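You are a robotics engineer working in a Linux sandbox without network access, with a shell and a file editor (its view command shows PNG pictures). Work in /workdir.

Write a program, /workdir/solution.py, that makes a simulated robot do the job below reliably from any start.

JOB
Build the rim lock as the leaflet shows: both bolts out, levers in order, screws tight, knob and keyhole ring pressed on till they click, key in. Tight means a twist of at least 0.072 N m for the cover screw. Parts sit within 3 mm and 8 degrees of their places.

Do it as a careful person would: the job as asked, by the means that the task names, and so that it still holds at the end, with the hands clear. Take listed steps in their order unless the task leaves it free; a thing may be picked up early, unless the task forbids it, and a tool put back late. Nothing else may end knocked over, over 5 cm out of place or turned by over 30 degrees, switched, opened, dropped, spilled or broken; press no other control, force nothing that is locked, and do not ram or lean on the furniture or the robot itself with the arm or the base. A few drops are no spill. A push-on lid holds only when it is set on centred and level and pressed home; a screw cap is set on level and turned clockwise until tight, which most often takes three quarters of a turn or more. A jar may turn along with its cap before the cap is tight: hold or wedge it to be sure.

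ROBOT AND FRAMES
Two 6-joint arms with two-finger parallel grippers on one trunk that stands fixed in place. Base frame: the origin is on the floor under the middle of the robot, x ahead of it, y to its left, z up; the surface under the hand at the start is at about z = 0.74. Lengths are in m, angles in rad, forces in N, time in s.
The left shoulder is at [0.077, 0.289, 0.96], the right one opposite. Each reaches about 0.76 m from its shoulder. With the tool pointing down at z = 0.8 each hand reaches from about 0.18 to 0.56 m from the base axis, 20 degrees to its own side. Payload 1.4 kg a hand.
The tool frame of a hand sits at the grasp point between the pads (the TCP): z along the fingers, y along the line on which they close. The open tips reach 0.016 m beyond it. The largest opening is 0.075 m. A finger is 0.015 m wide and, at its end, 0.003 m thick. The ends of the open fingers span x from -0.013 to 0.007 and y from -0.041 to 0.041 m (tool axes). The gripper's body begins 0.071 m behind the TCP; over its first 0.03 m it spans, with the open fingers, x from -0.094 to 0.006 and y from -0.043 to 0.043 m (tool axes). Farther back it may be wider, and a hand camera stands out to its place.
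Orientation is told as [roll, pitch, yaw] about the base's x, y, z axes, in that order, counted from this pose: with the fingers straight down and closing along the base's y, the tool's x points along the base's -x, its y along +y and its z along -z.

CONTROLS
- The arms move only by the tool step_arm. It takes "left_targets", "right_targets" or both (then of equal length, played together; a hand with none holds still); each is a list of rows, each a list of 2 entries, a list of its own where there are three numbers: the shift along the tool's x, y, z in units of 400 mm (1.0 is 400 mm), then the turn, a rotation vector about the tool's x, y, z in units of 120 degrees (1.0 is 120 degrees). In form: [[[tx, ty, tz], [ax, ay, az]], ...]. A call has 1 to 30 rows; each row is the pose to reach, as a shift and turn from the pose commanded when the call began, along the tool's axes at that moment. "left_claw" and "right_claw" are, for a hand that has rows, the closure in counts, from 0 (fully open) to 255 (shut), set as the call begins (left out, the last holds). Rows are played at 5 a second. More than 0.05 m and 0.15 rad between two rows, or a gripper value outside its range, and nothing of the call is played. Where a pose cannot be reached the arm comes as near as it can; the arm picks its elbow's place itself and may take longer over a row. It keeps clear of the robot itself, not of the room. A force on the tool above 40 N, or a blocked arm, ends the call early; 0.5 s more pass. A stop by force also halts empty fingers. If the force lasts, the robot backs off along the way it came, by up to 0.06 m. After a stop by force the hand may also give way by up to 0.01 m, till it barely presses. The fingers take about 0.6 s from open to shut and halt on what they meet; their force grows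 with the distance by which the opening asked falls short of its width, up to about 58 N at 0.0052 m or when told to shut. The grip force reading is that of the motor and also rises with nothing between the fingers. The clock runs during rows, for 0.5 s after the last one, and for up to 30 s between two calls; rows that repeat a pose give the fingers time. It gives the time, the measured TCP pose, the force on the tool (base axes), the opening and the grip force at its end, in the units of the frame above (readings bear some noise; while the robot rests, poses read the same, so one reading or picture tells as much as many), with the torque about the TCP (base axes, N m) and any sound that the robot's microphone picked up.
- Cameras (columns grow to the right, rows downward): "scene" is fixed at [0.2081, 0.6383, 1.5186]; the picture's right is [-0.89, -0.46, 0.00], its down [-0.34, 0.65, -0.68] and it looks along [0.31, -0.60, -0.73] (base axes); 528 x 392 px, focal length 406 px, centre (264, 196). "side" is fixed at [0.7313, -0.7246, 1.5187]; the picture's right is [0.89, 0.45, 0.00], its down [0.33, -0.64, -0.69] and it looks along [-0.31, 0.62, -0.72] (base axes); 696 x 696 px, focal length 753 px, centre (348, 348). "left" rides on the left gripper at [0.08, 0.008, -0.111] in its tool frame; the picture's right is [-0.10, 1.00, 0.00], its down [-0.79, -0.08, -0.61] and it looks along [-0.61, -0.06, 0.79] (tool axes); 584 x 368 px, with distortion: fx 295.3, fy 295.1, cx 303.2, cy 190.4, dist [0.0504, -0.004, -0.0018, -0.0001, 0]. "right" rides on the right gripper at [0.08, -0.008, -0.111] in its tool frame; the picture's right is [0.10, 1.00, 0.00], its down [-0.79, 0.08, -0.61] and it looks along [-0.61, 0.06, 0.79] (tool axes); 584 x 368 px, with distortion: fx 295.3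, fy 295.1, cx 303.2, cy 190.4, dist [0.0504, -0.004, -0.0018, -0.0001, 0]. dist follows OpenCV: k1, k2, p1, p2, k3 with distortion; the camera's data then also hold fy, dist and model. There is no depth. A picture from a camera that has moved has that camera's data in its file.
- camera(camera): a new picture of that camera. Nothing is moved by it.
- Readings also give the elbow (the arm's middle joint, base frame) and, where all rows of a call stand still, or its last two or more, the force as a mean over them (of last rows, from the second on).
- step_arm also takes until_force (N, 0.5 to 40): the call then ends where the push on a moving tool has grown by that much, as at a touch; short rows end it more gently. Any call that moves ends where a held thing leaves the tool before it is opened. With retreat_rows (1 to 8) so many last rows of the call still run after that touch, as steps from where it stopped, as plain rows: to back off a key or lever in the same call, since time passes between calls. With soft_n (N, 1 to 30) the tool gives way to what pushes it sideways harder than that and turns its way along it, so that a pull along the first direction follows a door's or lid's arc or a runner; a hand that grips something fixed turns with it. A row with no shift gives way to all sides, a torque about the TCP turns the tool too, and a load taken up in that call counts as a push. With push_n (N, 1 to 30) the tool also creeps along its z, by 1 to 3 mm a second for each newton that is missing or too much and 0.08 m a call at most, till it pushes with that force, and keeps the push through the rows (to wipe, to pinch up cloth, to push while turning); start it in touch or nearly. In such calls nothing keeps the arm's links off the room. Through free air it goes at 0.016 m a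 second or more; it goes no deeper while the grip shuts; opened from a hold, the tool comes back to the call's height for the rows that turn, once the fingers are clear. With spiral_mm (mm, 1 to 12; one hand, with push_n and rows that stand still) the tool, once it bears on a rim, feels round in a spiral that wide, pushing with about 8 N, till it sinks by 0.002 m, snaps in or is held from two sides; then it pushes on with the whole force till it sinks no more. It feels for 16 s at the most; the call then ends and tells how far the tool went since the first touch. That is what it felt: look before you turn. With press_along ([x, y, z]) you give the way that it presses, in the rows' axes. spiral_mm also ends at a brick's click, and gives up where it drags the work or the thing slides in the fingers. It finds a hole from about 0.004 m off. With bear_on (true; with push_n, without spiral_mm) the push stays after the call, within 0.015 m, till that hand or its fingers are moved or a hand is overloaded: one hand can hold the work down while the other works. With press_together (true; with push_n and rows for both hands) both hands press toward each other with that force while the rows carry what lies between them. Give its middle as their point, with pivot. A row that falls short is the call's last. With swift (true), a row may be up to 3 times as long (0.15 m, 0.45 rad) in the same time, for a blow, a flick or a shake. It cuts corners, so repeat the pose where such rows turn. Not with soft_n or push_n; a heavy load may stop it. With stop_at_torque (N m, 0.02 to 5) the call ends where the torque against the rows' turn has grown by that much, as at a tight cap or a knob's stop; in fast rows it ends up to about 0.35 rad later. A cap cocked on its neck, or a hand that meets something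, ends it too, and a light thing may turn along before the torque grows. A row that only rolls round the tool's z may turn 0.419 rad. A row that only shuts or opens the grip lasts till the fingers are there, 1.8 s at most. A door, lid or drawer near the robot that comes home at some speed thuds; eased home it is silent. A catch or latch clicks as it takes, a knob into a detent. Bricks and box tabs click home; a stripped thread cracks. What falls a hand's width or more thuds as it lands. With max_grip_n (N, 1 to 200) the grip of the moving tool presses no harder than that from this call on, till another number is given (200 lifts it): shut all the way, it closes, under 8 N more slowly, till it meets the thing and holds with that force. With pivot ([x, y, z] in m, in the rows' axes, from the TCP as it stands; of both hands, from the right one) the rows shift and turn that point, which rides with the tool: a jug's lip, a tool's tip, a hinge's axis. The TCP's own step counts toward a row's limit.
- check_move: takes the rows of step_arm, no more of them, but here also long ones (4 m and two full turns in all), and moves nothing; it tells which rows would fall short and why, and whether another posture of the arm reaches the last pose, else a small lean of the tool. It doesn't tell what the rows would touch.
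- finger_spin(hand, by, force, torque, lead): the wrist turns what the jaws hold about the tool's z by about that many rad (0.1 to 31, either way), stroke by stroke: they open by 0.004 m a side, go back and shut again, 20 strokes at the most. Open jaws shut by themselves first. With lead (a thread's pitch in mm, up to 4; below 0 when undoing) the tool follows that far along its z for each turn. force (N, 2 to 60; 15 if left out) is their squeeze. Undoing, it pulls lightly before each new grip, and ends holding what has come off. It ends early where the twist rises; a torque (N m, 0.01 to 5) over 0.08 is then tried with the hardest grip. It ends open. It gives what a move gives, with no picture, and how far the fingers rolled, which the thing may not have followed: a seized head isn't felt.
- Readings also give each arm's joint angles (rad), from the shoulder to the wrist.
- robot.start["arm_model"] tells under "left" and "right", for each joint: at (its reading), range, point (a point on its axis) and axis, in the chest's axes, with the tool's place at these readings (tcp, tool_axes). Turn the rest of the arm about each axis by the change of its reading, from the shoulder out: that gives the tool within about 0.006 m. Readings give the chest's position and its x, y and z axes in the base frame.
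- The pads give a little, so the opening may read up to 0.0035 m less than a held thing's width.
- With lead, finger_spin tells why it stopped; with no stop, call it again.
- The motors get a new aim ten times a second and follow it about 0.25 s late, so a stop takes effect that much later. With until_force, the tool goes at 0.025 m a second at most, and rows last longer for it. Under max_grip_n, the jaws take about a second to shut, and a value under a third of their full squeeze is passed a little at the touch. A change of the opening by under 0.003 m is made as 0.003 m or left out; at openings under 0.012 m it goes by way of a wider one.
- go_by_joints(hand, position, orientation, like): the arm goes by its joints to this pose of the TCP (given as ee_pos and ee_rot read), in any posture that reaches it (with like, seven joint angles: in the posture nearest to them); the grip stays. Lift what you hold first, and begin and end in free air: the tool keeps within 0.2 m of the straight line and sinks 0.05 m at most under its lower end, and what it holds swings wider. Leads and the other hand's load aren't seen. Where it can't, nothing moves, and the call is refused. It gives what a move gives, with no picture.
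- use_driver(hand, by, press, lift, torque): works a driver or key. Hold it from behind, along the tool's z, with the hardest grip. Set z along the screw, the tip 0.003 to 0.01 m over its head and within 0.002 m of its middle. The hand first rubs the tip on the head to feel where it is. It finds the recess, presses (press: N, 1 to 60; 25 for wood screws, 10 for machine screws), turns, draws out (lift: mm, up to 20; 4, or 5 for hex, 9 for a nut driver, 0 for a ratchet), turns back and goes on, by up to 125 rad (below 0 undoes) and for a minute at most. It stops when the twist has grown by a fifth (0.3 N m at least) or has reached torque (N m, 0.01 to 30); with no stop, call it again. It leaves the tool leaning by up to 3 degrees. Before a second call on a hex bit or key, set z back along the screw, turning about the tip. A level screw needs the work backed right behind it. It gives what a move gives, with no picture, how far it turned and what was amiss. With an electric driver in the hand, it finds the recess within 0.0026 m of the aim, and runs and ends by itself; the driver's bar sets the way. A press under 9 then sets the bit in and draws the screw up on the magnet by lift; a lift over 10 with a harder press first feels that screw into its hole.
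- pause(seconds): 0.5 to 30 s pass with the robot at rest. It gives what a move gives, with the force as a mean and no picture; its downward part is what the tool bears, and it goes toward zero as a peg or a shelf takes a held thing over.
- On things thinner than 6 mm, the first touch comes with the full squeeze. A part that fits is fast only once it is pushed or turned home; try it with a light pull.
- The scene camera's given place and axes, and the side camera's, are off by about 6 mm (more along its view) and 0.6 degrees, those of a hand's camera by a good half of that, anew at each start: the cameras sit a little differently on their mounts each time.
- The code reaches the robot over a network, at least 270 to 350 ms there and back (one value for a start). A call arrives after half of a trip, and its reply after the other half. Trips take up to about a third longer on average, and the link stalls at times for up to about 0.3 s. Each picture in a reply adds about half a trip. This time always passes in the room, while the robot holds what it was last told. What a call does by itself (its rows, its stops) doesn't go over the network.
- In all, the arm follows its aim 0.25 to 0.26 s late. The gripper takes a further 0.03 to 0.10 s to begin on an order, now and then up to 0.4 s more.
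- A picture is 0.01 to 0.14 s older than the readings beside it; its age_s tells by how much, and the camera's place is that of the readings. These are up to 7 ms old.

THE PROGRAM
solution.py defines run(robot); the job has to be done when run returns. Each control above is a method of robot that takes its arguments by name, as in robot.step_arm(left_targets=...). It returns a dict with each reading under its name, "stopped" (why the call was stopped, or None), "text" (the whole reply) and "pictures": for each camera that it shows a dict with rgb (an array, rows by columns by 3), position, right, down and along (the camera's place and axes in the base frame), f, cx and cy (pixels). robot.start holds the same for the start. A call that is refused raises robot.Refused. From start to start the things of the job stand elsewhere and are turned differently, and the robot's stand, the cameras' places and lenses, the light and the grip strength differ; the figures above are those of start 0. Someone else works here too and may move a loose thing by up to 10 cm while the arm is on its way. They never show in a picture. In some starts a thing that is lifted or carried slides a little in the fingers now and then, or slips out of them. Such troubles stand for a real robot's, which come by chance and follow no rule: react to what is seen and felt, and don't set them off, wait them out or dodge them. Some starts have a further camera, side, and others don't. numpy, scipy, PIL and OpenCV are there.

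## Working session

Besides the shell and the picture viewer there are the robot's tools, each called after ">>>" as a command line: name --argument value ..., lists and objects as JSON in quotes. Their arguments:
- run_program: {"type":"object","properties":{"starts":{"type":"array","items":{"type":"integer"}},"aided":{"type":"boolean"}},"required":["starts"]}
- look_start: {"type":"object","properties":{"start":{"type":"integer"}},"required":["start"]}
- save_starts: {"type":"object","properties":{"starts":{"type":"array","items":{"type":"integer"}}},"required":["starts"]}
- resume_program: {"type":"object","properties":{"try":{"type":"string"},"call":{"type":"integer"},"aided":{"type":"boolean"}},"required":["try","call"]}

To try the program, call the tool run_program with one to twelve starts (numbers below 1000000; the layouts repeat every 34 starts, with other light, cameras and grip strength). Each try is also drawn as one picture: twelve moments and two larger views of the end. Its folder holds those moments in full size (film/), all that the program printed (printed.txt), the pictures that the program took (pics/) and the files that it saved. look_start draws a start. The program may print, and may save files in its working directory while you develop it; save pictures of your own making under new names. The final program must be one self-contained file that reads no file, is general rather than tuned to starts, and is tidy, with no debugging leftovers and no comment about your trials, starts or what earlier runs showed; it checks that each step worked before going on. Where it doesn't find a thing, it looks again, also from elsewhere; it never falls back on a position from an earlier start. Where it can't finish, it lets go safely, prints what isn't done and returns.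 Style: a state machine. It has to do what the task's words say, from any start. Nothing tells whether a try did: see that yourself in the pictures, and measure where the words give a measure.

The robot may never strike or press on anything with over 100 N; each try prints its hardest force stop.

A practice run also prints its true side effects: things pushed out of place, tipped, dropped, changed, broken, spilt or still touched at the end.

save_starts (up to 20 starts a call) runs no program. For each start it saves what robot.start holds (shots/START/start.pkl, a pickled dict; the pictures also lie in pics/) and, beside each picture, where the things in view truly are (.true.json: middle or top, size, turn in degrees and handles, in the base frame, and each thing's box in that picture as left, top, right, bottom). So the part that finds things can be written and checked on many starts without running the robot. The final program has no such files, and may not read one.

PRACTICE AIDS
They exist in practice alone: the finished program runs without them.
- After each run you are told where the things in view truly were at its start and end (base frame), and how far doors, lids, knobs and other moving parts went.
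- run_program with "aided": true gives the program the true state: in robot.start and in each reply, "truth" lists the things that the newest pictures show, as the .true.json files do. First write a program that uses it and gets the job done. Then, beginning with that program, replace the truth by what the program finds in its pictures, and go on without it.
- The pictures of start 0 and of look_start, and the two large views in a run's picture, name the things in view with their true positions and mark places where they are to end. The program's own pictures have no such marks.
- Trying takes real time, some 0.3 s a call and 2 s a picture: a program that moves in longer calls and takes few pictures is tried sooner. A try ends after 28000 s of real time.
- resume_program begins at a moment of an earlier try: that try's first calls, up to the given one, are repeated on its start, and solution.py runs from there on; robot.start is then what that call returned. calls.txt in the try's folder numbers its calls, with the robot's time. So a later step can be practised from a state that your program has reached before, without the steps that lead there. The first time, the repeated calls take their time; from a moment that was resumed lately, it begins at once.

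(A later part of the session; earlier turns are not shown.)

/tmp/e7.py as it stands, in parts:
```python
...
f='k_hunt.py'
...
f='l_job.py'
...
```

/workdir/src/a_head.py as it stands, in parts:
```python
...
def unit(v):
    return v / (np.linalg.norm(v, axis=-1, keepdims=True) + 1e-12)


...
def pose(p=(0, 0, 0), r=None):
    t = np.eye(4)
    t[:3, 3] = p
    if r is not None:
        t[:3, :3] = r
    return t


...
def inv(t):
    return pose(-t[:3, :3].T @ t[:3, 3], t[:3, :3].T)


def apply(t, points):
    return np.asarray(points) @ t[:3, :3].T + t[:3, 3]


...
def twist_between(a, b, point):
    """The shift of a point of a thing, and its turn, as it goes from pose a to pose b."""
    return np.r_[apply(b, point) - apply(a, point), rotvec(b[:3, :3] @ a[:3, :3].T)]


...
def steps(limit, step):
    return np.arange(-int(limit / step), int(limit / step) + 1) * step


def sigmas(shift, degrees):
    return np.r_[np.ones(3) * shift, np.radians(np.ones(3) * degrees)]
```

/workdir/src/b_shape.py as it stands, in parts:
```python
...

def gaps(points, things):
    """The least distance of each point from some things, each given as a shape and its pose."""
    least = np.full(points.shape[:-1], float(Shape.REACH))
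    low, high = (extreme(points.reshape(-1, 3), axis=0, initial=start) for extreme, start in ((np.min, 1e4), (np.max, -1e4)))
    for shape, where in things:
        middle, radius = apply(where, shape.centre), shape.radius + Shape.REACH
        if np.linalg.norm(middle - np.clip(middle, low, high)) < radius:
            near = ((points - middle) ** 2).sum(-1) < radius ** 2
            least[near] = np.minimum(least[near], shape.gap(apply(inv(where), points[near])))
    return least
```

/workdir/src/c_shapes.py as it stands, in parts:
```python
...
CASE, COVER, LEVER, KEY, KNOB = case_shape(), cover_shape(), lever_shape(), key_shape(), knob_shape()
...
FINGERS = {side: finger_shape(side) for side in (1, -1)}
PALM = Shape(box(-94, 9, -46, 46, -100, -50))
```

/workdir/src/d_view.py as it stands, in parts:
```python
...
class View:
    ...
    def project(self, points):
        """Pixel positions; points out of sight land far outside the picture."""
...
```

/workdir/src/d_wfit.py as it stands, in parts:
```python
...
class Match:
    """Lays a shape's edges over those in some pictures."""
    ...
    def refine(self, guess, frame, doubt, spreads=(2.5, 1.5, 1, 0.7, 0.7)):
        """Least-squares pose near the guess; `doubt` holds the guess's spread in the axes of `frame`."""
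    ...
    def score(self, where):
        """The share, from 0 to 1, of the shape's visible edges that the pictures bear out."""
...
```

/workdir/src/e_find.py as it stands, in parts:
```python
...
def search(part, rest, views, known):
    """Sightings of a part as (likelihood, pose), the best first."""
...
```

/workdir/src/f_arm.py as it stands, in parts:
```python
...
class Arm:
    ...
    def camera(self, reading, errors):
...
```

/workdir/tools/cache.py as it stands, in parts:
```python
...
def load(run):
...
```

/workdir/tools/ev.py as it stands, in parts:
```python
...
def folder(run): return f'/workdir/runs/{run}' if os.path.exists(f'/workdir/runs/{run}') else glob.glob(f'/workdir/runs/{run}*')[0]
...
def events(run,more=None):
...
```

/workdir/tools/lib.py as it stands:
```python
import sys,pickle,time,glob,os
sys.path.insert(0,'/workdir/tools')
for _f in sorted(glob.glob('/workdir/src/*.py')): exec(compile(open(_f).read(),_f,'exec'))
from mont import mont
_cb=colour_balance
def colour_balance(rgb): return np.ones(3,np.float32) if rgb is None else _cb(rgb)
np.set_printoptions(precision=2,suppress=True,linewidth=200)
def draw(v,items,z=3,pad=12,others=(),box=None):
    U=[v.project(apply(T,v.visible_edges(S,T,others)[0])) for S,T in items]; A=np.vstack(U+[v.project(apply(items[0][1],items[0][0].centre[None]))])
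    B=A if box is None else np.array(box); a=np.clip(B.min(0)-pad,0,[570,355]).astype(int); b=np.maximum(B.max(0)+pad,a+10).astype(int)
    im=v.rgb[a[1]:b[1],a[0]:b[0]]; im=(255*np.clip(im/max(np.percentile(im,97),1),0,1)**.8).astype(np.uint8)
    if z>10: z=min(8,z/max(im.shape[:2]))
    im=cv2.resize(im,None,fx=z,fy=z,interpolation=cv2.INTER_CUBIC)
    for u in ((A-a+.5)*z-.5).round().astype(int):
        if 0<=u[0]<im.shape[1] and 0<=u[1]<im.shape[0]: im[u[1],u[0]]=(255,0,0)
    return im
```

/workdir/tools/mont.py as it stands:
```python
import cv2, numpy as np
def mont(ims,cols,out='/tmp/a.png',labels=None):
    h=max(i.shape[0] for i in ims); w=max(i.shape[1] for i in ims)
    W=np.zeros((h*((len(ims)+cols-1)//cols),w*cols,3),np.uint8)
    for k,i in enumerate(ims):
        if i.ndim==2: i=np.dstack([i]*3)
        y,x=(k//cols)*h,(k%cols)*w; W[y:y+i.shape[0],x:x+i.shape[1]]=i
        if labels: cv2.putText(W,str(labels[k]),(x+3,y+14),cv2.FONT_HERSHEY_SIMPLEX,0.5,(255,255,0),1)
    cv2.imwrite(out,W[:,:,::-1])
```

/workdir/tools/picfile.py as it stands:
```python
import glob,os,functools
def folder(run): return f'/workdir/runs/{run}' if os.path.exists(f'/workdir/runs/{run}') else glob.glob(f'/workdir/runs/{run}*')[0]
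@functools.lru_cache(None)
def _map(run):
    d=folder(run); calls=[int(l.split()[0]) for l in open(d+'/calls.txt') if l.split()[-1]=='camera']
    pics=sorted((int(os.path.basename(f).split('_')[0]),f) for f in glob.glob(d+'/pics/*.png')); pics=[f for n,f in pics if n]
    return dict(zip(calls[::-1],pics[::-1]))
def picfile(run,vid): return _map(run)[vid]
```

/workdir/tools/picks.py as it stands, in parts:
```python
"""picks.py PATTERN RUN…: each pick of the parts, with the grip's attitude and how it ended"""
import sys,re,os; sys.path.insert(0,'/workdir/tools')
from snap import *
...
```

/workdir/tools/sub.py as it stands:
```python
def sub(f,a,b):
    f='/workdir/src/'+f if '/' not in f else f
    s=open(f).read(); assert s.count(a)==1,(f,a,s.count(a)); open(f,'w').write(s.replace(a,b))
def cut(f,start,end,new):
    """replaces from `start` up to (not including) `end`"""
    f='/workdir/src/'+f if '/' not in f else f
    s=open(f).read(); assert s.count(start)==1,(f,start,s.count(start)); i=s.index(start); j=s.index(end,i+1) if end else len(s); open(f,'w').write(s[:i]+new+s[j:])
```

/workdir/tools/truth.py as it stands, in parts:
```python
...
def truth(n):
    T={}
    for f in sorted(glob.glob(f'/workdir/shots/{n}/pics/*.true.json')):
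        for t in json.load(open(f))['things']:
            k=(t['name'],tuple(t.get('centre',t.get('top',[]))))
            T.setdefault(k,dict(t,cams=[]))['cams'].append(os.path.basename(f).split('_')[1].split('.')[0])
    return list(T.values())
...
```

```bash
cd /workdir; sed -n 1037,1100p runs/044_start119/log.txt | cut -c1-170; echo; sed -n 807,835p runs/044_start131/log.txt | cut -c1-170; echo; sed -n 899,930p runs/044_start131/log.txt | cut -c1-170; cat tools/ev.py
```

```text
1195 3285.4 == hand_over key (real 5542 s, cpu 388 s)
1196 3291.8     travel left 6.4 s [-0.7 2.1 0.0][0.3 0.5 0.4]
1198 3293.4    track v[1198] KEY score 0.19 moved [0.6 -0.0 0.4][-0.2 -0.3 0.4]
1199 3296.8     opening right 11.6 -> 11.5 tool went [0.0 -1.1 1.0]
1200 3301.3     travel right 4.5 s [0.2 -1.5 0.2][-0.1 -0.2 -0.0]
1202 3302.8    track v[1202] KEY score 0.28 moved [-7.0 2.7 1.8][0.8 -4.0 5.5]
1203 3307.3       ease onward [-1.2 -1.4 -2.3][0.0 0.4 0.3]
1204 3310.8       ease onward [-2.4 0.0 -0.5][0.2 -0.1 0.3]
1205 3314.3       ease onward [-1.5 -0.4 -0.5][0.3 0.0 0.2]
1205 3314.3     landed in 3 [-0.3 -0.1 0.3][0.2 -0.1 -0.0] ()
1207 3315.8    track v[1207] KEY score 0.31 moved [0.4 0.1 0.5][0.2 -0.4 -0.8]
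1208 3320.2       ease onward [-1.6 -0.2 -1.0][0.4 -0.1 0.3]
1209 3323.6       ease onward [-1.6 -0.9 -1.3][0.2 0.1 0.1]
1210 3327.2       ease onward [-2.0 -0.9 -0.2][0.3 -0.2 0.2]
1210 3327.2     landed in 3 [-1.0 -0.5 0.5][0.1 -0.2 0.1] ()
1211 3330.3     opening right 0.0 -> 4.6 tool went [-0.0 0.3 -2.0]
1212 3332.1     opening right 0.0 -> 3.8 tool went [-0.0 0.0 0.0]
1214 3335.6     opening left 17.0 -> 16.8 tool went [-0.1 -0.1 -0.0]
1216 3345.1     travel left 7.1 s [0.6 -0.6 0.5][-0.1 -0.3 -0.2]
1218 3346.7    track v[1218] KEY score 0.24 moved [0.3 0.4 0.7][1.1 -0.9 -0.4]
1218 3346.7 == fit key (real 5588 s, cpu 389 s)
1220 3357.4     travel right 10.7 s [0.7 1.7 0.4][0.5 -0.3 0.6]
1222 3359.0    track v[1222] KEY score 0.45 moved [0.3 -0.3 0.0][-0.8 -0.3 -0.2]
1222 3359.0    track v[1222] COVER score 0.67 moved [0.3 -0.1 -0.4][-0.1 -0.1 0.1]
1223 3362.8       ease  [-0.1 0.5 -0.2][0.2 0.2 0.2]
1225 3364.3    track v[1225] KEY score 0.34 moved [-0.4 -0.2 0.1][-0.7 0.6 -0.4]
1225 3364.3    track v[1225] COVER score 0.69 moved [0.6 -0.7 -0.1][-0.0 -0.1 0.0]
1226 3372.1      tap [0.0 0.0] rim 26.0 swing 2.0 -> [-1.1 1.9 21.9]
1227 3375.2      push -> [-1.5 1.8 13.0]
1228 3378.3      push -> [-0.8 2.9 9.0]
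1229 3381.4      push -> [0.1 4.4 8.6]
1230 3388.3      tap [-1.0 1.8] rim 8.6 swing 3.5 -> [0.4 4.0 9.0]
1231 3395.0      tap [-1.2 2.0] rim 9.0 swing 5.0 -> [-0.9 4.9 8.8]
1232 3401.6      tap [-0.2 2.0] rim 8.8 swing 5.0 -> [0.5 4.7 8.9]
1232 3401.6     FEEL key False calls 7 [0.5 4.7 8.9][0.6 -0.1 0.1]
1233 3404.7       ease  [-0.5 1.5 -0.7][0.7 0.1 0.2]
1235 3406.2    track v[1235] KEY score 0.36 moved [-0.8 -0.6 0.2][-0.8 1.0 -0.2]
1235 3406.2    track v[1235] COVER score 0.68 moved [0.7 -0.5 -0.2][-0.1 -0.1 0.2]
1236 3413.9      tap [-2.5 1.2] rim 26.0 swing 2.0 -> [-1.4 1.9 22.5]
1237 3416.9      push -> [-1.5 1.3 13.9]
1238 3421.0      push -> [-1.4 2.4 8.9]
1239 3424.1      push -> [-0.5 3.9 8.5]
1240 3431.0      tap [-2.5 1.2] rim 8.5 swing 3.5 -> [-0.8 3.7 9.1]
1241 3437.7      tap [-1.2 4.0] rim 9.1 swing 5.0 -> [-0.2 4.6 9.2]
1242 3444.4      tap [-0.2 0.0] rim 9.2 swing 5.0 -> [-1.0 4.2 8.9]
1242 3444.4     FEEL key False calls 7 [-1.0 4.2 8.9][0.8 -0.2 0.4]
1243 3447.4       ease  [-0.8 1.9 0.3][0.5 0.1 0.2]
1245 3449.0    track v[1245] KEY score 0.44 moved [-0.4 1.6 -2.3][-7.9 0.1 0.8]
1245 3449.0    track v[1245] COVER score 0.68 moved [0.3 -0.2 -0.2][-0.0 -0.1 0.2]
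1246 3456.8      tap [1.2 2.5] rim 26.0 swing 2.0 -> [0.8 0.7 20.0]
1247 3459.9      push -> [-0.1 0.9 13.0]
1248 3463.0      push -> [0.4 2.5 11.4]
1249 3466.1      push -> [0.5 3.2 11.4]
1250 3473.0      tap [0.8 0.8] rim 11.4 swing 3.5 -> [1.6 2.2 11.8]
1251 3479.7      tap [1.0 0.5] rim 11.8 swing 5.0 -> [1.6 3.1 11.8]
1252 3486.4      tap [0.5 1.5] rim 11.8 swing 5.0 -> [1.0 2.5 11.2]
1252 3486.4     FEEL key False calls 7 [1.0 2.5 11.2][0.1 -0.3 0.3]
1253 3489.5       ease  [-1.0 0.2 -0.4][0.1 0.0 0.1]
1255 3491.0    track v[1255] KEY score 0.35 moved [0.3 -0.2 0.2][-0.6 0.3 -1.3]
1255 3491.0    track v[1255] COVER score 0.69 moved [0.7 0.2 -0.2][-0.1 -0.3 -0.0]
1256 3498.6      tap [1.2 -0.8] rim 26.0 swing 2.0 -> [0.8 -0.8 22.2]
1257 3501.7      push -> [0.5 -0.2 15.0]
1258 3504.8      push -> [1.0 1.7 11.8]
1259 3507.8      push -> [0.6 3.2 11.5]

 925 2540.0 == hand_over key (real 5145 s, cpu 361 s)
 927 2550.0     travel left 10.0 s [1.4 0.9 -2.9][0.3 -0.1 0.1]
 929 2551.6    track v[929] KEY score 0.44 moved [-1.0 0.4 -0.5][0.3 0.6 0.5]
 930 2554.8     opening right 11.6 -> 11.8 tool went [-1.1 0.6 -0.1]
 932 2564.6     travel right 9.8 s [0.7 -2.4 0.3][-0.2 0.2 -0.6]
 934 2566.2    track v[934] KEY score 0.28 moved [-1.0 7.3 1.5][0.4 0.5 -1.7]
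 935 2570.6       ease onward [-0.4 -1.0 -0.1][0.1 0.1 -0.1]
 935 2570.6     landed in 1 [-0.4 -1.0 -0.1][0.1 0.1 -0.1] ()
 937 2572.2    track v[937] KEY score 0.27 moved [-0.6 0.1 0.2][-0.1 1.0 -0.9]
 938 2576.4       ease onward [0.4 -0.5 -1.0][-0.0 -0.0 0.3]
 939 2579.9       ease onward [-0.5 -1.3 -0.8][-0.2 0.0 0.0]
 939 2579.9     landed in 2 [-0.7 -1.1 -0.4][-0.1 0.0 -0.1] ()
 940 2583.2     opening right 0.0 -> 5.6 tool went [1.1 0.7 -0.6]
 941 2585.0     opening right 0.0 -> 5.2 tool went [-0.4 0.1 -0.1]
 943 2588.5     opening left 17.0 -> 16.6 tool went [0.1 0.0 0.0]
 945 2595.7     travel left 5.0 s [2.0 -1.2 -0.6][-0.1 -0.1 -0.1]
 947 2597.2    track v[947] KEY score 0.41 moved [-1.7 0.3 3.4][-1.1 0.6 6.0]
 947 2597.2 == fit key (real 5194 s, cpu 362 s)
 948 2602.3     travel right 5.1 s [-2.3 1.6 3.5][0.4 -0.3 0.2]
 950 2603.8    track v[950] KEY score 0.53 moved [-0.2 0.1 0.3][-0.1 -0.3 -0.6]
 950 2603.8    track v[950] COVER score 0.59 moved [0.1 -0.4 -0.7][-0.1 0.1 0.2]
 951 2607.6       ease  [-1.6 -0.6 -1.7][-0.2 0.3 0.1]
 953 2609.2    track v[953] KEY score 0.50 moved [-0.2 0.1 0.4][-0.3 0.0 -0.6]
 953 2609.2    track v[953] COVER score 0.56 moved [-0.4 1.2 -0.4][0.1 -0.6 0.7]
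 954 2616.8      tap [0.0 0.0] rim 26.0 swing 2.0 -> [-2.9 -2.2 19.6]
 955 2619.8      push -> [-0.8 0.9 19.2]
 956 2626.4      tap [-2.8 -2.2] rim 19.2 swing 3.5 -> [-1.6 -2.7 19.0]
 957 2633.2      tap [-3.0 -2.2] rim 19.0 swing 5.0 -> [-2.4 -0.4 19.0]
 958 2639.9      tap [-2.5 -1.5] rim 19.0 swing 5.0 -> [-1.0 -1.0 19.4]

1021 2845.0 == hand_over key (real 5798 s, cpu 371 s)
1022 2850.2     travel right 5.2 s [0.6 -2.1 -0.8][-0.4 0.2 -0.1]
1024 2851.8    track v[1024] KEY score 0.44 moved [0.3 0.3 0.1][-1.0 -0.0 -1.1]
1025 2854.5     opening left 11.6 -> 11.8 tool went [-1.3 -0.1 -0.3]
1026 2860.8     travel left 6.3 s [0.1 1.8 -0.4][0.2 -0.0 0.2]
1028 2862.4    track v[1028] KEY score 0.25 moved [0.8 -3.6 5.1][-1.7 2.0 -4.2]
1029 2866.8       ease onward [0.0 0.6 -2.0][0.1 0.2 0.2]
1030 2870.3       ease onward [0.5 -0.6 -2.5][-0.0 -0.1 -0.0]
1031 2873.8       ease onward [0.0 -0.3 -2.7][-0.2 0.0 0.0]
1032 2877.3       ease onward [-1.0 -0.6 -3.3][-0.0 0.4 0.2]
1033 2880.7       ease onward [-0.5 -0.3 -3.1][-0.0 -0.0 0.0]
1033 2880.7     landed in 5 [-0.2 0.0 -0.6][0.0 -0.2 -0.1] ()
1035 2882.3    track v[1035] KEY score 0.29 moved [3.2 -3.5 5.6][-2.9 -0.9 -5.7]
1036 2886.7       ease onward [-0.2 -0.6 -1.5][0.0 0.2 0.2]
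1037 2890.1       ease onward [-0.4 -0.6 -1.8][0.2 0.2 -0.1]
1038 2893.6       ease onward [-0.6 -0.7 -2.1][0.1 0.4 -0.2]
1039 2897.1       ease onward [-0.3 -0.4 -1.9][0.1 0.3 -0.1]
1039 2897.1     landed in 4 [0.0 0.1 -0.4][0.0 0.0 -0.0] ()
1040 2899.9     opening left 0.0 -> 4.8 tool went [-0.3 0.1 -0.7]
1041 2901.7     opening left 0.0 -> 4.1 tool went [0.0 0.0 -0.1]
1043 2905.3     opening right 17.0 -> 17.0 tool went [0.0 -0.0 0.0]
1046 2916.6     travel right 9.0 s [1.0 -0.2 0.5][-0.0 -0.0 0.3]
1048 2918.1    track v[1048] KEY score 0.49 moved [-5.4 -3.2 -5.5][0.7 1.0 5.5]
1048 2918.1 == fit key (real 5866 s, cpu 372 s)
1049 2925.4     travel left 7.3 s [-0.4 -2.4 2.5][-0.1 -0.3 -0.5]
1051 2927.1    track v[1051] KEY score 0.57 moved [0.2 -0.1 -0.0][-0.2 -0.2 -1.7]
1051 2927.1    track v[1051] COVER score 0.68 moved [0.4 -0.1 -0.5][0.3 -0.4 0.5]
1052 2930.9       ease  [-0.9 -0.3 -1.8][0.3 0.2 -0.2]
1054 2932.5    track v[1054] KEY score 0.55 moved [0.3 0.1 -0.0][-0.1 -0.3 -1.9]
1054 2932.5    track v[1054] COVER score 0.68 moved [0.4 -1.0 -0.7][-0.0 -0.1 0.1]
1055 2940.1      tap [0.0 0.0] rim 26.0 swing 2.0 -> [0.5 -2.3 26.9]
1056 2946.7      tap [0.0 0.0] rim 26.9 swing 3.5 -> [-1.5 2.1 21.7]
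from lib import *
from picfile import picfile
def folder(run): return f'/workdir/runs/{run}' if os.path.exists(f'/workdir/runs/{run}') else glob.glob(f'/workdir/runs/{run}*')[0]
class Lazy(View):
    def __init__(s,r,run):
        s.file=picfile(r['origin'] or run,r['vid']); s._rgb=None; View.__init__(s,r['picture'],r['camera'])
        s.side,s.opening,s.mount,s.reading,s.vid=r['side'],r['opening'],r['mount'],r['reading'],r['vid']; s.shapes=hand_shapes(s.opening); s.hand=[(a,inv(s.mount)@w) for a,w in s.shapes]; s.tool=s.camera@inv(s.mount)
    @property
    def rgb(s):
        if s._rgb is None: s._rgb=cv2.imread(s.file)[:,:,::-1].copy()
        return s._rgb
    @rgb.setter
    def rgb(s,v): pass
def events(run,more=None):
    f=open(folder(run)+'/events.pkl','rb'); V={}; F=[]
    while True:
        try: e=pickle.load(f)
        except Exception: break
        if e[0]=='view': V[e[1]['vid']]=Lazy(e[1],run)
        elif e[0]=='fit':
            _,kind,ids,sh,others,guess,found,score,call=e; G=globals(); o=R(); o.kind,o.views,o.name,o.shape,o.guess,o.found,o.score,o.call=kind,[V[i] for i in ids],sh,G.get(sh),guess,found,score,call
            o.others=[(G[s],w) for s,w in others if s]; F.append(o)
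        elif more is not None: more.append((e,dict(V)))
    return V,F
class R: pass
def show(run,picks,size=520,cols=3,guess=False):
    """picks: list of 'vid' or 'vid:SHAPE' (crop round that shape); all fits of the view are drawn"""
    V,F=events(run); ims=[]; labels=[]
    for p in picks:
        vid,*rest=str(p).split(':'); v=V[int(vid)]; fs=[f for f in F if v.vid in [u.vid for u in f.views]]
        items=[(f.shape,f.guess if guess else f.found) for f in fs]; box=None; pad=12
        if rest and rest[0]=='all': box=[(0,0),(583,367)]
        elif rest and rest[0][0].isdigit(): b=list(map(int,rest[0].split(','))); box=[b[:2],b[2:]]; pad=0
        elif rest:
            f=next(f for f in fs if f.name==rest[0]); box=v.project(apply(f.found,f.shape.skin)); box=np.clip(box,0,[583,367]); pad=22
        U=[(w:=next(u for u in f.views if u.vid==v.vid)).project(apply(T,w.visible_edges(f.shape,T,f.others)[0])) for f,(S,T) in zip(fs,items)]
        B=np.vstack(U) if box is None else np.array(box); 
        if not len(B): B=np.array([(0,0),(583,367)])
        a=np.clip(B.min(0)-pad,0,[570,355]).astype(int); b=np.maximum(B.max(0)+pad,a+10).astype(int)
        im=v.rgb[a[1]:b[1],a[0]:b[0]]; im=(255*np.clip(im/max(np.percentile(im,97),1),0,1)**.7).astype(np.uint8); z=size/max(im.shape[:2])
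        im=cv2.resize(im,None,fx=z,fy=z,interpolation=cv2.INTER_CUBIC)
        for A,c in zip(U,[(255,0,0),(0,255,0),(0,255,255),(255,0,255),(255,255,0)]*3):
            for u in ((A-a+.5)*z-.5).round().astype(int):
                if 0<=u[0]<im.shape[1] and 0<=u[1]<im.shape[0]: im[u[1],u[0]]=c
        ims.append(im); labels.append('v%s '%vid+' '.join('%s %.2f'%(f.name[:5],f.score) for f in fs))
    mont(ims,cols,labels=labels)
if __name__=='__main__':
    a=sys.argv[2:]; kw={k:int(v) for k,v in (x.split('=') for x in a if '=' in x)}
    show(sys.argv[1],[x for x in a if '=' not in x],**kw)
```

```bash
cd /workdir; python3 - <<'EOF'
import sys; sys.path.insert(0,'/workdir/tools')
from sub import *
sub('b_shape.py','''def gaps(points, things):''','''class Group:
    """Some shapes, each at its pose, that move as one."""

    def __init__(self, *members):
        self.members = members

    def edges(self, eye):
        rows = [(shape.edges(apply(inv(where), eye)).reshape(-1, 3, 3), where) for shape, where in self.members]
        return np.vstack([r @ where[:3, :3].T + np.outer(X, where[:3, 3]) for r, where in rows]).reshape(-1, 9)

    def hides(self, points, eye):
        return np.any([shape.hides(apply(inv(where), points), apply(inv(where), eye)) for shape, where in self.members], axis=0)


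def gaps(points, things):''')
EOF
cd tools; cat > /tmp/v.py <<'EOF'
import sys; sys.path.insert(0,'/workdir/tools')
from ev import *
ims=[]; labels=[]
for run,vids in (('044_start119',(1202,1207)),('044_start131',(934,937)),('044_start131',(1028,1035))):
    V,F=events(run); f=open(folder(run)+'/events.pkl','rb'); raw={}
    while True:
        try: e=pickle.load(f)
        except Exception: break
        if e[0]=='fit' and e[2][0] in vids: raw[e[2][0]]=e
    where=raw[vids[0]][5]; fingers=[(s,w) for s,(_,w) in zip((FINGERS[1],FINGERS[-1],PALM),raw[vids[0]][4])]
    G=Group((KEY,where),*fingers[:2]); T=pose(); c=apply(where,KEY.centre)
    for vid in vids:
        v=V[vid]; v.balance=np.ones(3,np.float32); frame=pose(apply(T,c),v.camera[:3,:3]); out=[]
        m=Match([v],G,[],'shade'); t0=time.time()
        g=m.search(T,frame,steps(12,1),steps(12,1),steps(12,3),[0],[0],steps(2,2)); T=m.refine(g,frame,sigmas(4,1.5)); 
        k=Match([v],KEY,fingers,'tint'); 
        print(run,vid,'group',twist_between(pose(),T,c)[:3],np.degrees(twist_between(pose(),T,c)[3:]),'score %.2f'%m.score(T),'key score %.2f'%k.score(T@where),'sd',np.sqrt(np.diag(m.covariance))[:3],'| old',twist_between(where,raw[vid][6],KEY.centre)[:3],'%.1fs'%(time.time()-t0))
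        G.centre=c; ims.append(draw(v,[(G,T)],z=520,box=v.project(apply(T@where,KEY.skin)),pad=50)); labels.append(str(vid))
mont(ims,3,labels=labels)
EOF
rm -f /tmp/a.png; OMP_NUM_THREADS=1 timeout 500 python3 /tmp/v.py
```

```text
044_start119 1202 group [ -8.59 -11.55   7.36] [-0.45  0.96  0.62] score 0.32 key score 0.06 sd [0.2  0.5  0.18] | old [-6.99  2.69  1.8 ] 0.1s
044_start119 1207 group [-13.59 -15.09   7.52] [1.   1.91 0.1 ] score 0.24 key score 0.09 sd [0.24 0.44 0.19] | old [-6.61  2.83  2.25] 0.1s
044_start131 934 group [-0.96  4.93 -2.99] [-1.18 -0.31 -0.19] score 0.38 key score 0.17 sd [0.15 0.29 0.25] | old [-1.04  7.29  1.51] 0.1s
044_start131 937 group [-1.28  2.35 -0.42] [ 1.04  0.43 -0.88] score 0.40 key score 0.16 sd [0.1  0.21 0.18] | old [-1.64  7.43  1.68] 0.1s
044_start131 1028 group [-1.22  4.7   0.45] [-1.7   0.16  0.57] score 0.37 key score 0.09 sd [0.14 0.36 0.17] | old [ 0.77 -3.65  5.08] 0.1s
044_start131 1035 group [-3.57  8.84  2.35] [-3.5  -0.23  0.24] score 0.41 key score 0.07 sd [0.12 0.26 0.1 ] | old [ 3.95 -7.19 10.65] 0.1s
```

View /tmp/a.png

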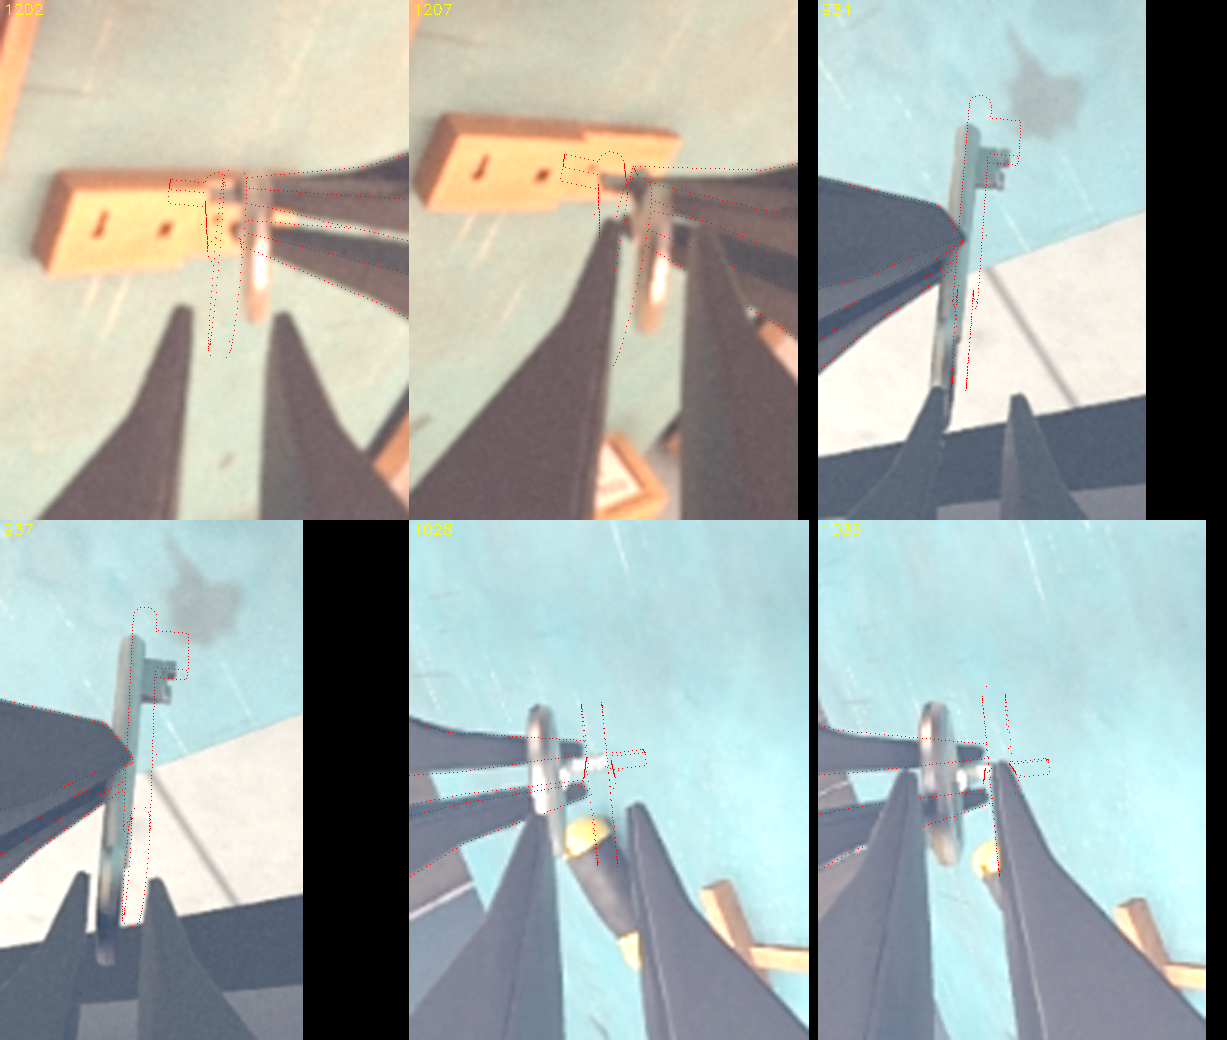

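```bash
cd /workdir; sed -n 1012,1037p runs/044_start119/log.txt | cut -c1-170; echo; sed -n 785,807p runs/044_start131/log.txt | cut -c1-170; echo; sed -n 876,899p runs/044_start131/log.txt | cut -c1-170
```

```text
1171 3230.9     travel right 12.3 s [2.8 3.2 2.3][0.6 -0.7 0.4]
1173 3232.6    track v[1173] COVER score 0.58 moved [0.2 -0.2 -0.3][0.1 -0.1 0.1]
1174 3236.8     travel right 4.2 s [2.2 1.2 1.6][0.5 0.0 -0.1]
1176 3238.4    track v[1176] COVER score 0.60 moved [0.3 0.4 -0.4][-0.0 0.0 0.0]
1176 3238.4    track v[1173, 1176] KNOB score 0.53 moved [-0.2 0.1 1.9][0.4 0.0 -0.0]
1176 3238.4    CONVINCING knob score 0.53 agreement 0.90
1176 3238.4 == next_part knob (real 5514 s, cpu 387 s)
1176 3238.4 == choose key (real 5514 s, cpu 387 s)
1176 3238.4    plan left cost 6.7 width 6 at [317.5 251.6 744.9] tilt 0° handover
1176 3238.4 == pick key (real 5515 s, cpu 387 s)
1177 3246.5     travel right 8.1 s [3.1 1.0 -2.3][0.6 0.2 0.2]
1178 3248.7     opening left 20.0 -> 20.3 tool went [-0.8 -0.1 -0.2]
1179 3253.8     travel left 5.1 s [0.3 1.7 0.4][0.1 -0.3 0.3]
1181 3255.3    track v[1181] KEY score 0.46 moved [1.8 -0.4 -0.2][0.0 0.0 0.3]
1182 3258.2     opening left 14.0 -> 14.3 tool went [0.2 -0.4 -1.1]
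1183 3261.3       ease  [0.8 -0.3 0.4][0.1 -0.0 -0.0]
1185 3262.8    track v[1185] KEY score 0.47 moved [0.1 0.3 -0.1][0.0 0.0 0.3]
1186 3267.1       ease onward [-1.0 0.8 -0.9][-0.1 0.0 0.2]
1187 3270.6       ease onward [-0.4 0.1 -1.3][0.1 -0.1 -0.1]
1188 3274.2       ease onward [-0.5 -0.1 -0.5][0.0 -0.1 -0.1]
1188 3274.2     landed in 3 [-0.1 -0.3 0.2][0.0 -0.1 -0.1] False
1189 3277.3     opening left 0.0 -> 5.9 tool went [-0.8 0.3 -0.4]
1190 3279.1     opening left 0.0 -> 5.9 tool went [0.0 0.0 0.0]
1192 3280.7    track v[1192] KEY score 0.32 moved [0.9 -0.2 0.4][-0.2 -0.5 0.9]
1195 3285.4    track v[1195] KEY score 0.49 moved [6.9 -3.9 -8.0][-1.1 -2.0 0.2]
1195 3285.4 == hand_over key (real 5542 s, cpu 388 s)

 905 2496.2     travel left 5.7 s [0.4 -2.1 1.8][0.3 -0.4 -0.4]
 907 2497.6    track v[907] COVER score 0.68 moved [0.4 0.2 -0.7][-0.1 0.0 0.0]
 907 2497.6    track v[904, 907] KNOB score 0.51 moved [0.6 0.5 1.0][0.3 2.2 0.0]
 907 2497.6    CONVINCING knob score 0.51 agreement 0.94
 907 2497.6 == next_part knob (real 5114 s, cpu 360 s)
 907 2497.6 == choose key (real 5114 s, cpu 360 s)
 907 2497.6    plan left cost 7.6 width 6 at [600.7 397.3 743.5] tilt 45° handover
 907 2497.6 == pick key (real 5115 s, cpu 361 s)
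 908 2501.4     opening left 20.0 -> 20.4 tool went [-0.6 0.2 -2.0]
 909 2508.7     travel left 7.3 s [1.7 -3.5 3.0][-0.2 -0.3 -0.5]
 911 2510.3    track v[911] KEY score 0.51 moved [-0.7 -0.8 -0.7][-0.1 -0.0 0.5]
 912 2513.1     opening left 14.0 -> 14.4 tool went [-0.2 0.7 -0.2]
 913 2516.2       ease  [-0.0 -1.0 -2.7][-0.1 0.1 -0.4]
 915 2517.7    track v[915] KEY score 0.47 moved [0.2 0.3 -1.3][-0.2 0.1 -0.4]
 916 2522.0       ease onward [2.6 -0.2 1.6][0.0 -0.6 0.1]
 917 2525.4       ease onward [3.3 -0.5 1.7][0.2 -0.1 0.1]
 918 2528.9       ease onward [2.2 -0.9 1.1][0.1 -0.5 -0.1]
 918 2528.9     landed in 3 [0.3 -0.7 0.0][0.0 -0.3 -0.1] False
 919 2532.0     opening left 0.0 -> 5.6 tool went [2.6 -0.2 1.1]
 920 2533.8     opening left 0.0 -> 4.8 tool went [-0.3 0.0 -0.0]
 922 2535.3    track v[922] KEY score 0.43 moved [0.1 -0.3 -1.1][-0.4 0.2 0.9]
 925 2540.0    track v[925] KEY score 0.55 moved [6.3 6.9 -4.1][1.9 0.8 1.0]
 925 2540.0 == hand_over key (real 5145 s, cpu 361 s)

 996 2787.8     travel right 7.0 s [0.6 -0.6 0.1][-0.2 0.0 0.5]
 998 2789.3    suspects [410.0 -246.0] [536.0 -334.0] [522.0 -202.0] [782.0 -124.0] [738.0 46.0] [592.0 176.0] last [427.2 -295.3 778.3]
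 998 2789.3    EXAMINE [410.0 -246.0 752.0]
 999 2796.3     travel right 7.0 s [-0.6 -0.5 -0.3][0.0 0.1 -0.1]
1002 2802.9     travel right 5.1 s [-0.2 -1.7 1.6][0.2 -0.1 -0.2]
1004 2804.4    CONVINCING key score 0.47 agreement 0.60
1004 2804.4    fits 0.47 0.47 0.44 0.50 0.43 0.49 0.16 0.19 0.42 0.47 0.12 0.21 0.02 views [995, 998, 1001, 1004] -> True ('[413.0 -259.5 747.1]', 'tumbled', 'up', array(
1004 2804.4 == choose key (real 5769 s, cpu 370 s)
1004 2804.4    plan right cost 6.7 width 6 at [413.0 -259.5 747.1] tilt 13° handover
1004 2804.4 == pick key (real 5770 s, cpu 370 s)
1005 2811.9     opening right 20.0 -> 20.4 tool went [0.5 0.4 -1.0]
1006 2816.6     travel right 4.7 s [0.4 0.2 0.7][-0.0 -0.1 0.4]
1008 2818.1    track v[1008] KEY score 0.53 moved [0.3 -0.3 -1.5][1.2 -1.2 -0.7]
1009 2821.0     opening right 14.0 -> 14.4 tool went [-0.3 -0.1 -0.0]
1010 2824.1       ease  [-0.6 -0.5 -0.1][0.2 0.2 -0.0]
1012 2825.7    track v[1012] KEY score 0.49 moved [0.3 0.5 -1.0][0.3 -0.2 0.6]
1013 2830.1       ease onward [-2.0 -0.1 -1.0][-0.0 0.3 0.1]
1014 2833.8       ease onward [-0.9 0.0 -0.3][0.1 0.1 0.2]
1014 2833.8     landed in 2 [-0.1 0.1 0.1][0.1 -0.1 0.1] False
1015 2836.9     opening right 0.0 -> 5.9 tool went [-1.5 -0.8 -1.3]
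1016 2838.8     opening right 0.0 -> 5.9 tool went [0.1 -0.1 0.0]
1018 2840.3    track v[1018] KEY score 0.48 moved [1.0 3.0 -5.1][5.9 -0.5 -1.0]
1021 2845.0    track v[1021] KEY score 0.54 moved [0.4 -0.2 -0.1][0.5 -0.2 -1.2]
1021 2845.0 == hand_over key (real 5798 s, cpu 371 s)
```

```bash
cd /workdir/tools; cat > /tmp/v.py <<'EOF'
import sys; sys.path.insert(0,'/workdir/tools')
from ev import *
ims=[]; labels=[]
for run,vid in (('044_start119',1195),('044_start131',925),('044_start131',1018)):
    V,F=events(run); f=next(f for f in F if f.views[0].vid==vid and f.name=='KEY'); v=f.views[0]; v.balance=np.ones(3,np.float32)
    tool=v.tool; frame=pose(apply(tool,Z*10),np.c_[unit(np.cross(tool[:3,1],Z)),tool[:3,1],unit(np.cross(np.cross(tool[:3,1],Z),tool[:3,1]))])
    for cue in ('tint','shade'):
        m=Match([v],KEY,f.others,cue); near=m.refine(f.guess,frame,sigmas((0.7,0.4,0.6),(0.7,1.5,1.5)),(1.5,1,.7,.7))
        print(run,vid,cue,'near %.2f far %.2f'%(m.score(near),m.score(f.found)),'near in tool',apply(inv(tool)@near,(0,0,38)),'far',apply(inv(tool)@f.found,(0,0,38)))
    for T,l in ((near,'near'),(f.found,'far')):
        ims.append(draw(v,[(KEY,T)],z=520,box=v.project(apply(near,KEY.skin)),pad=20)); labels.append('%d %s'%(vid,l))
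mont(ims[::2]+ims[1::2],3,labels=labels[::2]+labels[1::2])
EOF
rm -f /tmp/a.png; OMP_NUM_THREADS=1 timeout 500 python3 /tmp/v.py
```

```text
044_start119 1195 tint near 0.36 far 0.49 near in tool [-2.17 -0.05 12.06] far [-9.14 -0.24 20.31]
044_start119 1195 shade near 0.46 far 0.49 near in tool [-2.05  0.09 11.81] far [-9.14 -0.24 20.31]
044_start131 925 tint near 0.41 far 0.55 near in tool [ 3.07  0.   14.51] far [-1.26 -0.57 22.79]
044_start131 925 shade near 0.40 far 0.49 near in tool [ 3.11 -0.   14.39] far [-1.26 -0.57 22.79]
044_start131 1018 tint near 0.36 far 0.48 near in tool [-1.86 -0.01 12.27] far [-5.26 -0.6  17.47]
044_start131 1018 shade near 0.43 far 0.26 near in tool [-1.87  0.29 12.06] far [-5.26 -0.6  17.47]
```

View /tmp/a.png

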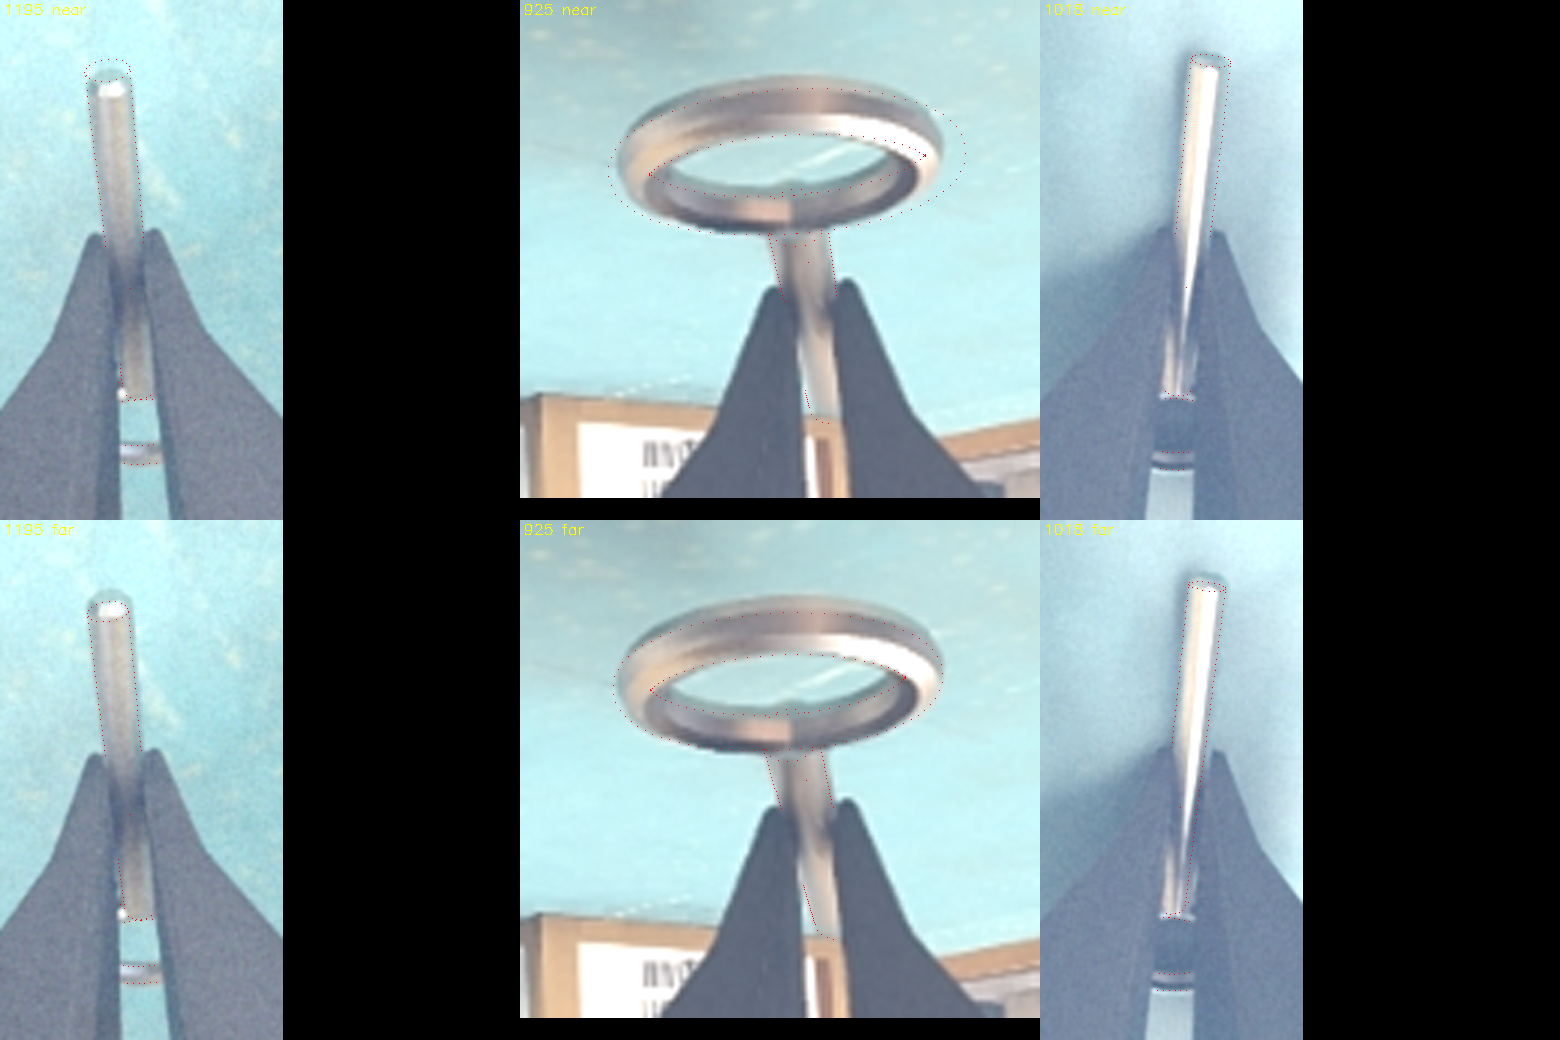

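```bash
cd /workdir/tools; python3 - <<'EOF'
import sys; sys.path.insert(0,'/workdir/tools')
from layouts import *
for n in range(0,34,3):
    print(n,[{k:v for k,v in t.items() if k not in ('box','name')} for t in truth(n) if 'key' in t['name'] and 'hole' not in t['name']])
EOF
cat dimfit.py | head -50
```

```text
0 [{'centre': [0.508, 0.262, 0.743], 'size': [0.032, 0.014, 0.085], 'yaw': -180.0, 'tilt': 97, 'foot_top_z': [0.731, 0.755], 'cams': ['left', 'right', 'scene', 'side']}]
3 [{'centre': [0.561, -0.067, 0.743], 'size': [0.032, 0.014, 0.085], 'yaw': -4.0, 'tilt': 97, 'foot_top_z': [0.731, 0.755], 'cams': ['left', 'right', 'scene', 'side']}]
6 [{'centre': [0.361, -0.205, 0.747], 'size': [0.032, 0.014, 0.085], 'yaw': 87.0, 'tilt': 90, 'foot_top_z': [0.739, 0.754], 'cams': ['left', 'right', 'scene', 'side']}]
9 [{'centre': [0.319, 0.207, 0.743], 'size': [0.032, 0.014, 0.085], 'yaw': 40.0, 'tilt': 97, 'foot_top_z': [0.731, 0.755], 'cams': ['left', 'right', 'scene', 'side']}]
12 [{'centre': [0.655, 0.063, 0.743], 'size': [0.032, 0.014, 0.085], 'yaw': 95.0, 'tilt': 97, 'foot_top_z': [0.731, 0.755], 'cams': ['left', 'right', 'scene', 'side']}]
15 [{'centre': [0.656, 0.237, 0.743], 'size': [0.032, 0.014, 0.085], 'yaw': 66.0, 'tilt': 97, 'foot_top_z': [0.731, 0.755], 'cams': ['left', 'right', 'scene', 'side']}]
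18 [{'centre': [0.69, 0.109, 0.743], 'size': [0.032, 0.014, 0.085], 'yaw': -33.0, 'tilt': 97, 'foot_top_z': [0.731, 0.755], 'cams': ['left', 'right', 'scene', 'side']}]
21 [{'centre': [0.611, 0.161, 0.743], 'size': [0.032, 0.014, 0.085], 'yaw': 33.0, 'tilt': 97, 'foot_top_z': [0.731, 0.755], 'cams': ['left', 'right', 'scene', 'side']}]
24 [{'centre': [0.562, 0.276, 0.743], 'size': [0.032, 0.014, 0.085], 'yaw': 146.0, 'tilt': 97, 'foot_top_z': [0.731, 0.755], 'cams': ['left', 'right', 'scene', 'side']}]
27 [{'centre': [0.498, 0.221, 0.743], 'size': [0.032, 0.014, 0.085], 'yaw': 2.0, 'tilt': 97, 'foot_top_z': [0.731, 0.755], 'cams': ['left', 'right', 'scene', 'side']}]
30 [{'centre': [0.456, 0.297, 0.743], 'size': [0.032, 0.014, 0.085], 'yaw': -82.0, 'tilt': 97, 'foot_top_z': [0.731, 0.755], 'cams': ['left', 'right', 'scene', 'side']}]
33 [{'centre': [0.271, 0.288, 0.743], 'size': [0.032, 0.014, 0.085], 'yaw': -143.0, 'tilt': 97, 'foot_top_z': [0.731, 0.755], 'cams': ['left', 'right', 'scene', 'side']}]
import sys,pickle,time
for f in ('a_head','b_shape','d_view'): exec(open(f'/workdir/src/{f}.py').read())
exec(open('/workdir/dev/params0.py').read())
from mont import mont
from sfm import fingermask, campose
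L=pickle.load(open('/workdir/runs/006_start0/log.pkl','rb')); P=pickle.load(open('/workdir/runs/006_start0/poses.pkl','rb'))
O=np.array([400,0,740.])
def view(i):
    c,R=P[i]; v=View(L[i]['pic'],pose(O+(c*1000-O)*1.006,R)); v.mask=fingermask(L[i]['hand'],3); return v
def raw(S,eye):
    rows=np.array([r for s in S for r in s.creases()]).reshape(-1,12)
    return np.vstack([rows[:,:6]]+[s.horizon(eye)[:,:6] for s in S])
def dimfit(fn,p0,views,T,free=None,csig=(0.7,0.25),tsig=(3,3,1e-3,1e-3,1e-3,2),spreads=(2.5,2,1.5,1,1,.7,.7,.7),psig=1.5,lens=False):
    from scipy.spatial import cKDTree
    p=dict(p0); free=free or list(p); n=len(free); nv=len(views); x=np.zeros(n+6+6*nv+4)
    sig=np.r_[[psig]*n,tsig[:3],np.radians(tsig[3:]),np.tile(sigmas(*csig),nv),np.array([3,3,3,.02])*(1 if lens else 1e-6)]
    for sp in spreads:
        S=Shape(*fn(p)); H=np.diag(sig**-2.); g=-x/sig**2; E=[]
        dense=[]
        for k in free:
            q=dict(p); q[k]+=0.05; dense.append(fn(q))
        base=fn(p); cr=lambda S_: np.array([r for s in S_ for r in s.creases()]).reshape(-1,12)[:,:6]
        crs=[cr(d) for d in dense]
        for j,v in enumerate(views):
            pts,tan=v.visible_edges(S,T); uv,nr,ln=v.outline(pts,tan)
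            ok=sample(v.mask,uv)>0 if hasattr(v,'mask') else ln>0; ok&=(pts[:,2]>TABLE-1); pts,tan,uv,nr,ln=pts[ok],tan[ok],uv[ok],nr[ok],ln[ok]
            if len(pts)<5: continue
            r,w=v.edge_offsets(uv,nr,sp); w=w*np.minimum(ln,1.5)/1.5; J=np.zeros((len(r),len(x)))
            D=np.stack([((v.project(pts+a*.01)-uv)*nr).sum(1)/.01 for a in np.eye(3)],1)
            J[:,n:n+6]=np.c_[D,np.cross(pts-T[:3,3],D)]; J[:,n+6+6*j:n+12+6*j]=-np.c_[D,np.cross(pts-T[:3,3],D)]
            e=(uv-v.middle)/v.focal; J[:,-4:]=np.c_[(e*nr).sum(1),nr,(e*nr).sum(1)*(e*e).sum(1)*295]
            eye=apply(inv(T),v.eye); loc=apply(inv(T),pts); lt=tan@T[:3,:3]
            for k,d in enumerate(dense):
                R_=np.vstack([crs[k]]+[s.horizon(eye)[:,:6] for s in d]); i=cKDTree(np.c_[R_[:,:3],R_[:,3:]*2]).query(np.c_[loc,lt*2])[1]
                dd=R_[i,:3]-loc; dd-=lt*(dd*lt).sum(1)[:,None]; dd[np.linalg.norm(dd,axis=1)>.15]=0
                J[:,k]=((dd@T[:3,:3].T)*D).sum(1)/.05
            w2=w/(0.5**2*6); H+=(J.T*w2)@J; g+=J.T@(w2*r); E.append((np.sqrt((w*r*r).sum()/w.sum()),w.mean()))
        d=np.linalg.solve(H,g); x+=d
        for k,key in enumerate(free): p[key]+=d[k]
        for j,v in enumerate(views):
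            v.camera=nudged(v.camera,d[n+6+6*j:n+12+6*j],T[:3,3]); v.focal=v.focal+d[-4]; v.middle=v.middle+d[-3:-1]; v.distortion=v.distortion+np.r_[d[-1],0,0,0,0]
        T=nudged(T,d[n:n+6],T[:3,3])
    sd=np.sqrt(np.diag(np.linalg.inv(H)))
    print(' '.join(f'{k}={p[k]:.2f}'+(f'(±{s:.1f})' if s>.2 else '') for k,s in zip(free,sd)),'| rms,w',np.mean(E,0).round(2),'T',T[:3,3].round(1),round(heading(T[:3,0]),1),x[-4:].round(3) if lens else '')
    return p,T
def draw(v,items,z=3,pad=12):
    U=[v.project(v.visible_edges(S,T)[0]) for S,T in items]; A=np.vstack(U); a=np.maximum(A.min(0)-pad,0).astype(int); b=(A.max(0)+pad).astype(int)
    im=v.rgb[a[1]:b[1],a[0]:b[0]]; im=(255*np.clip(im/max(np.percentile(im,97),1),0,1)**.8).astype(np.uint8); im=cv2.resize(im,None,fx=z,fy=z,interpolation=cv2.INTER_CUBIC)
    for u in ((A-a+.5)*z-.5).round().astype(int):
        if 0<=u[0]<im.shape[1] and 0<=u[1]<im.shape[0]: im[u[1],u[0]]=(255,0,0)
```

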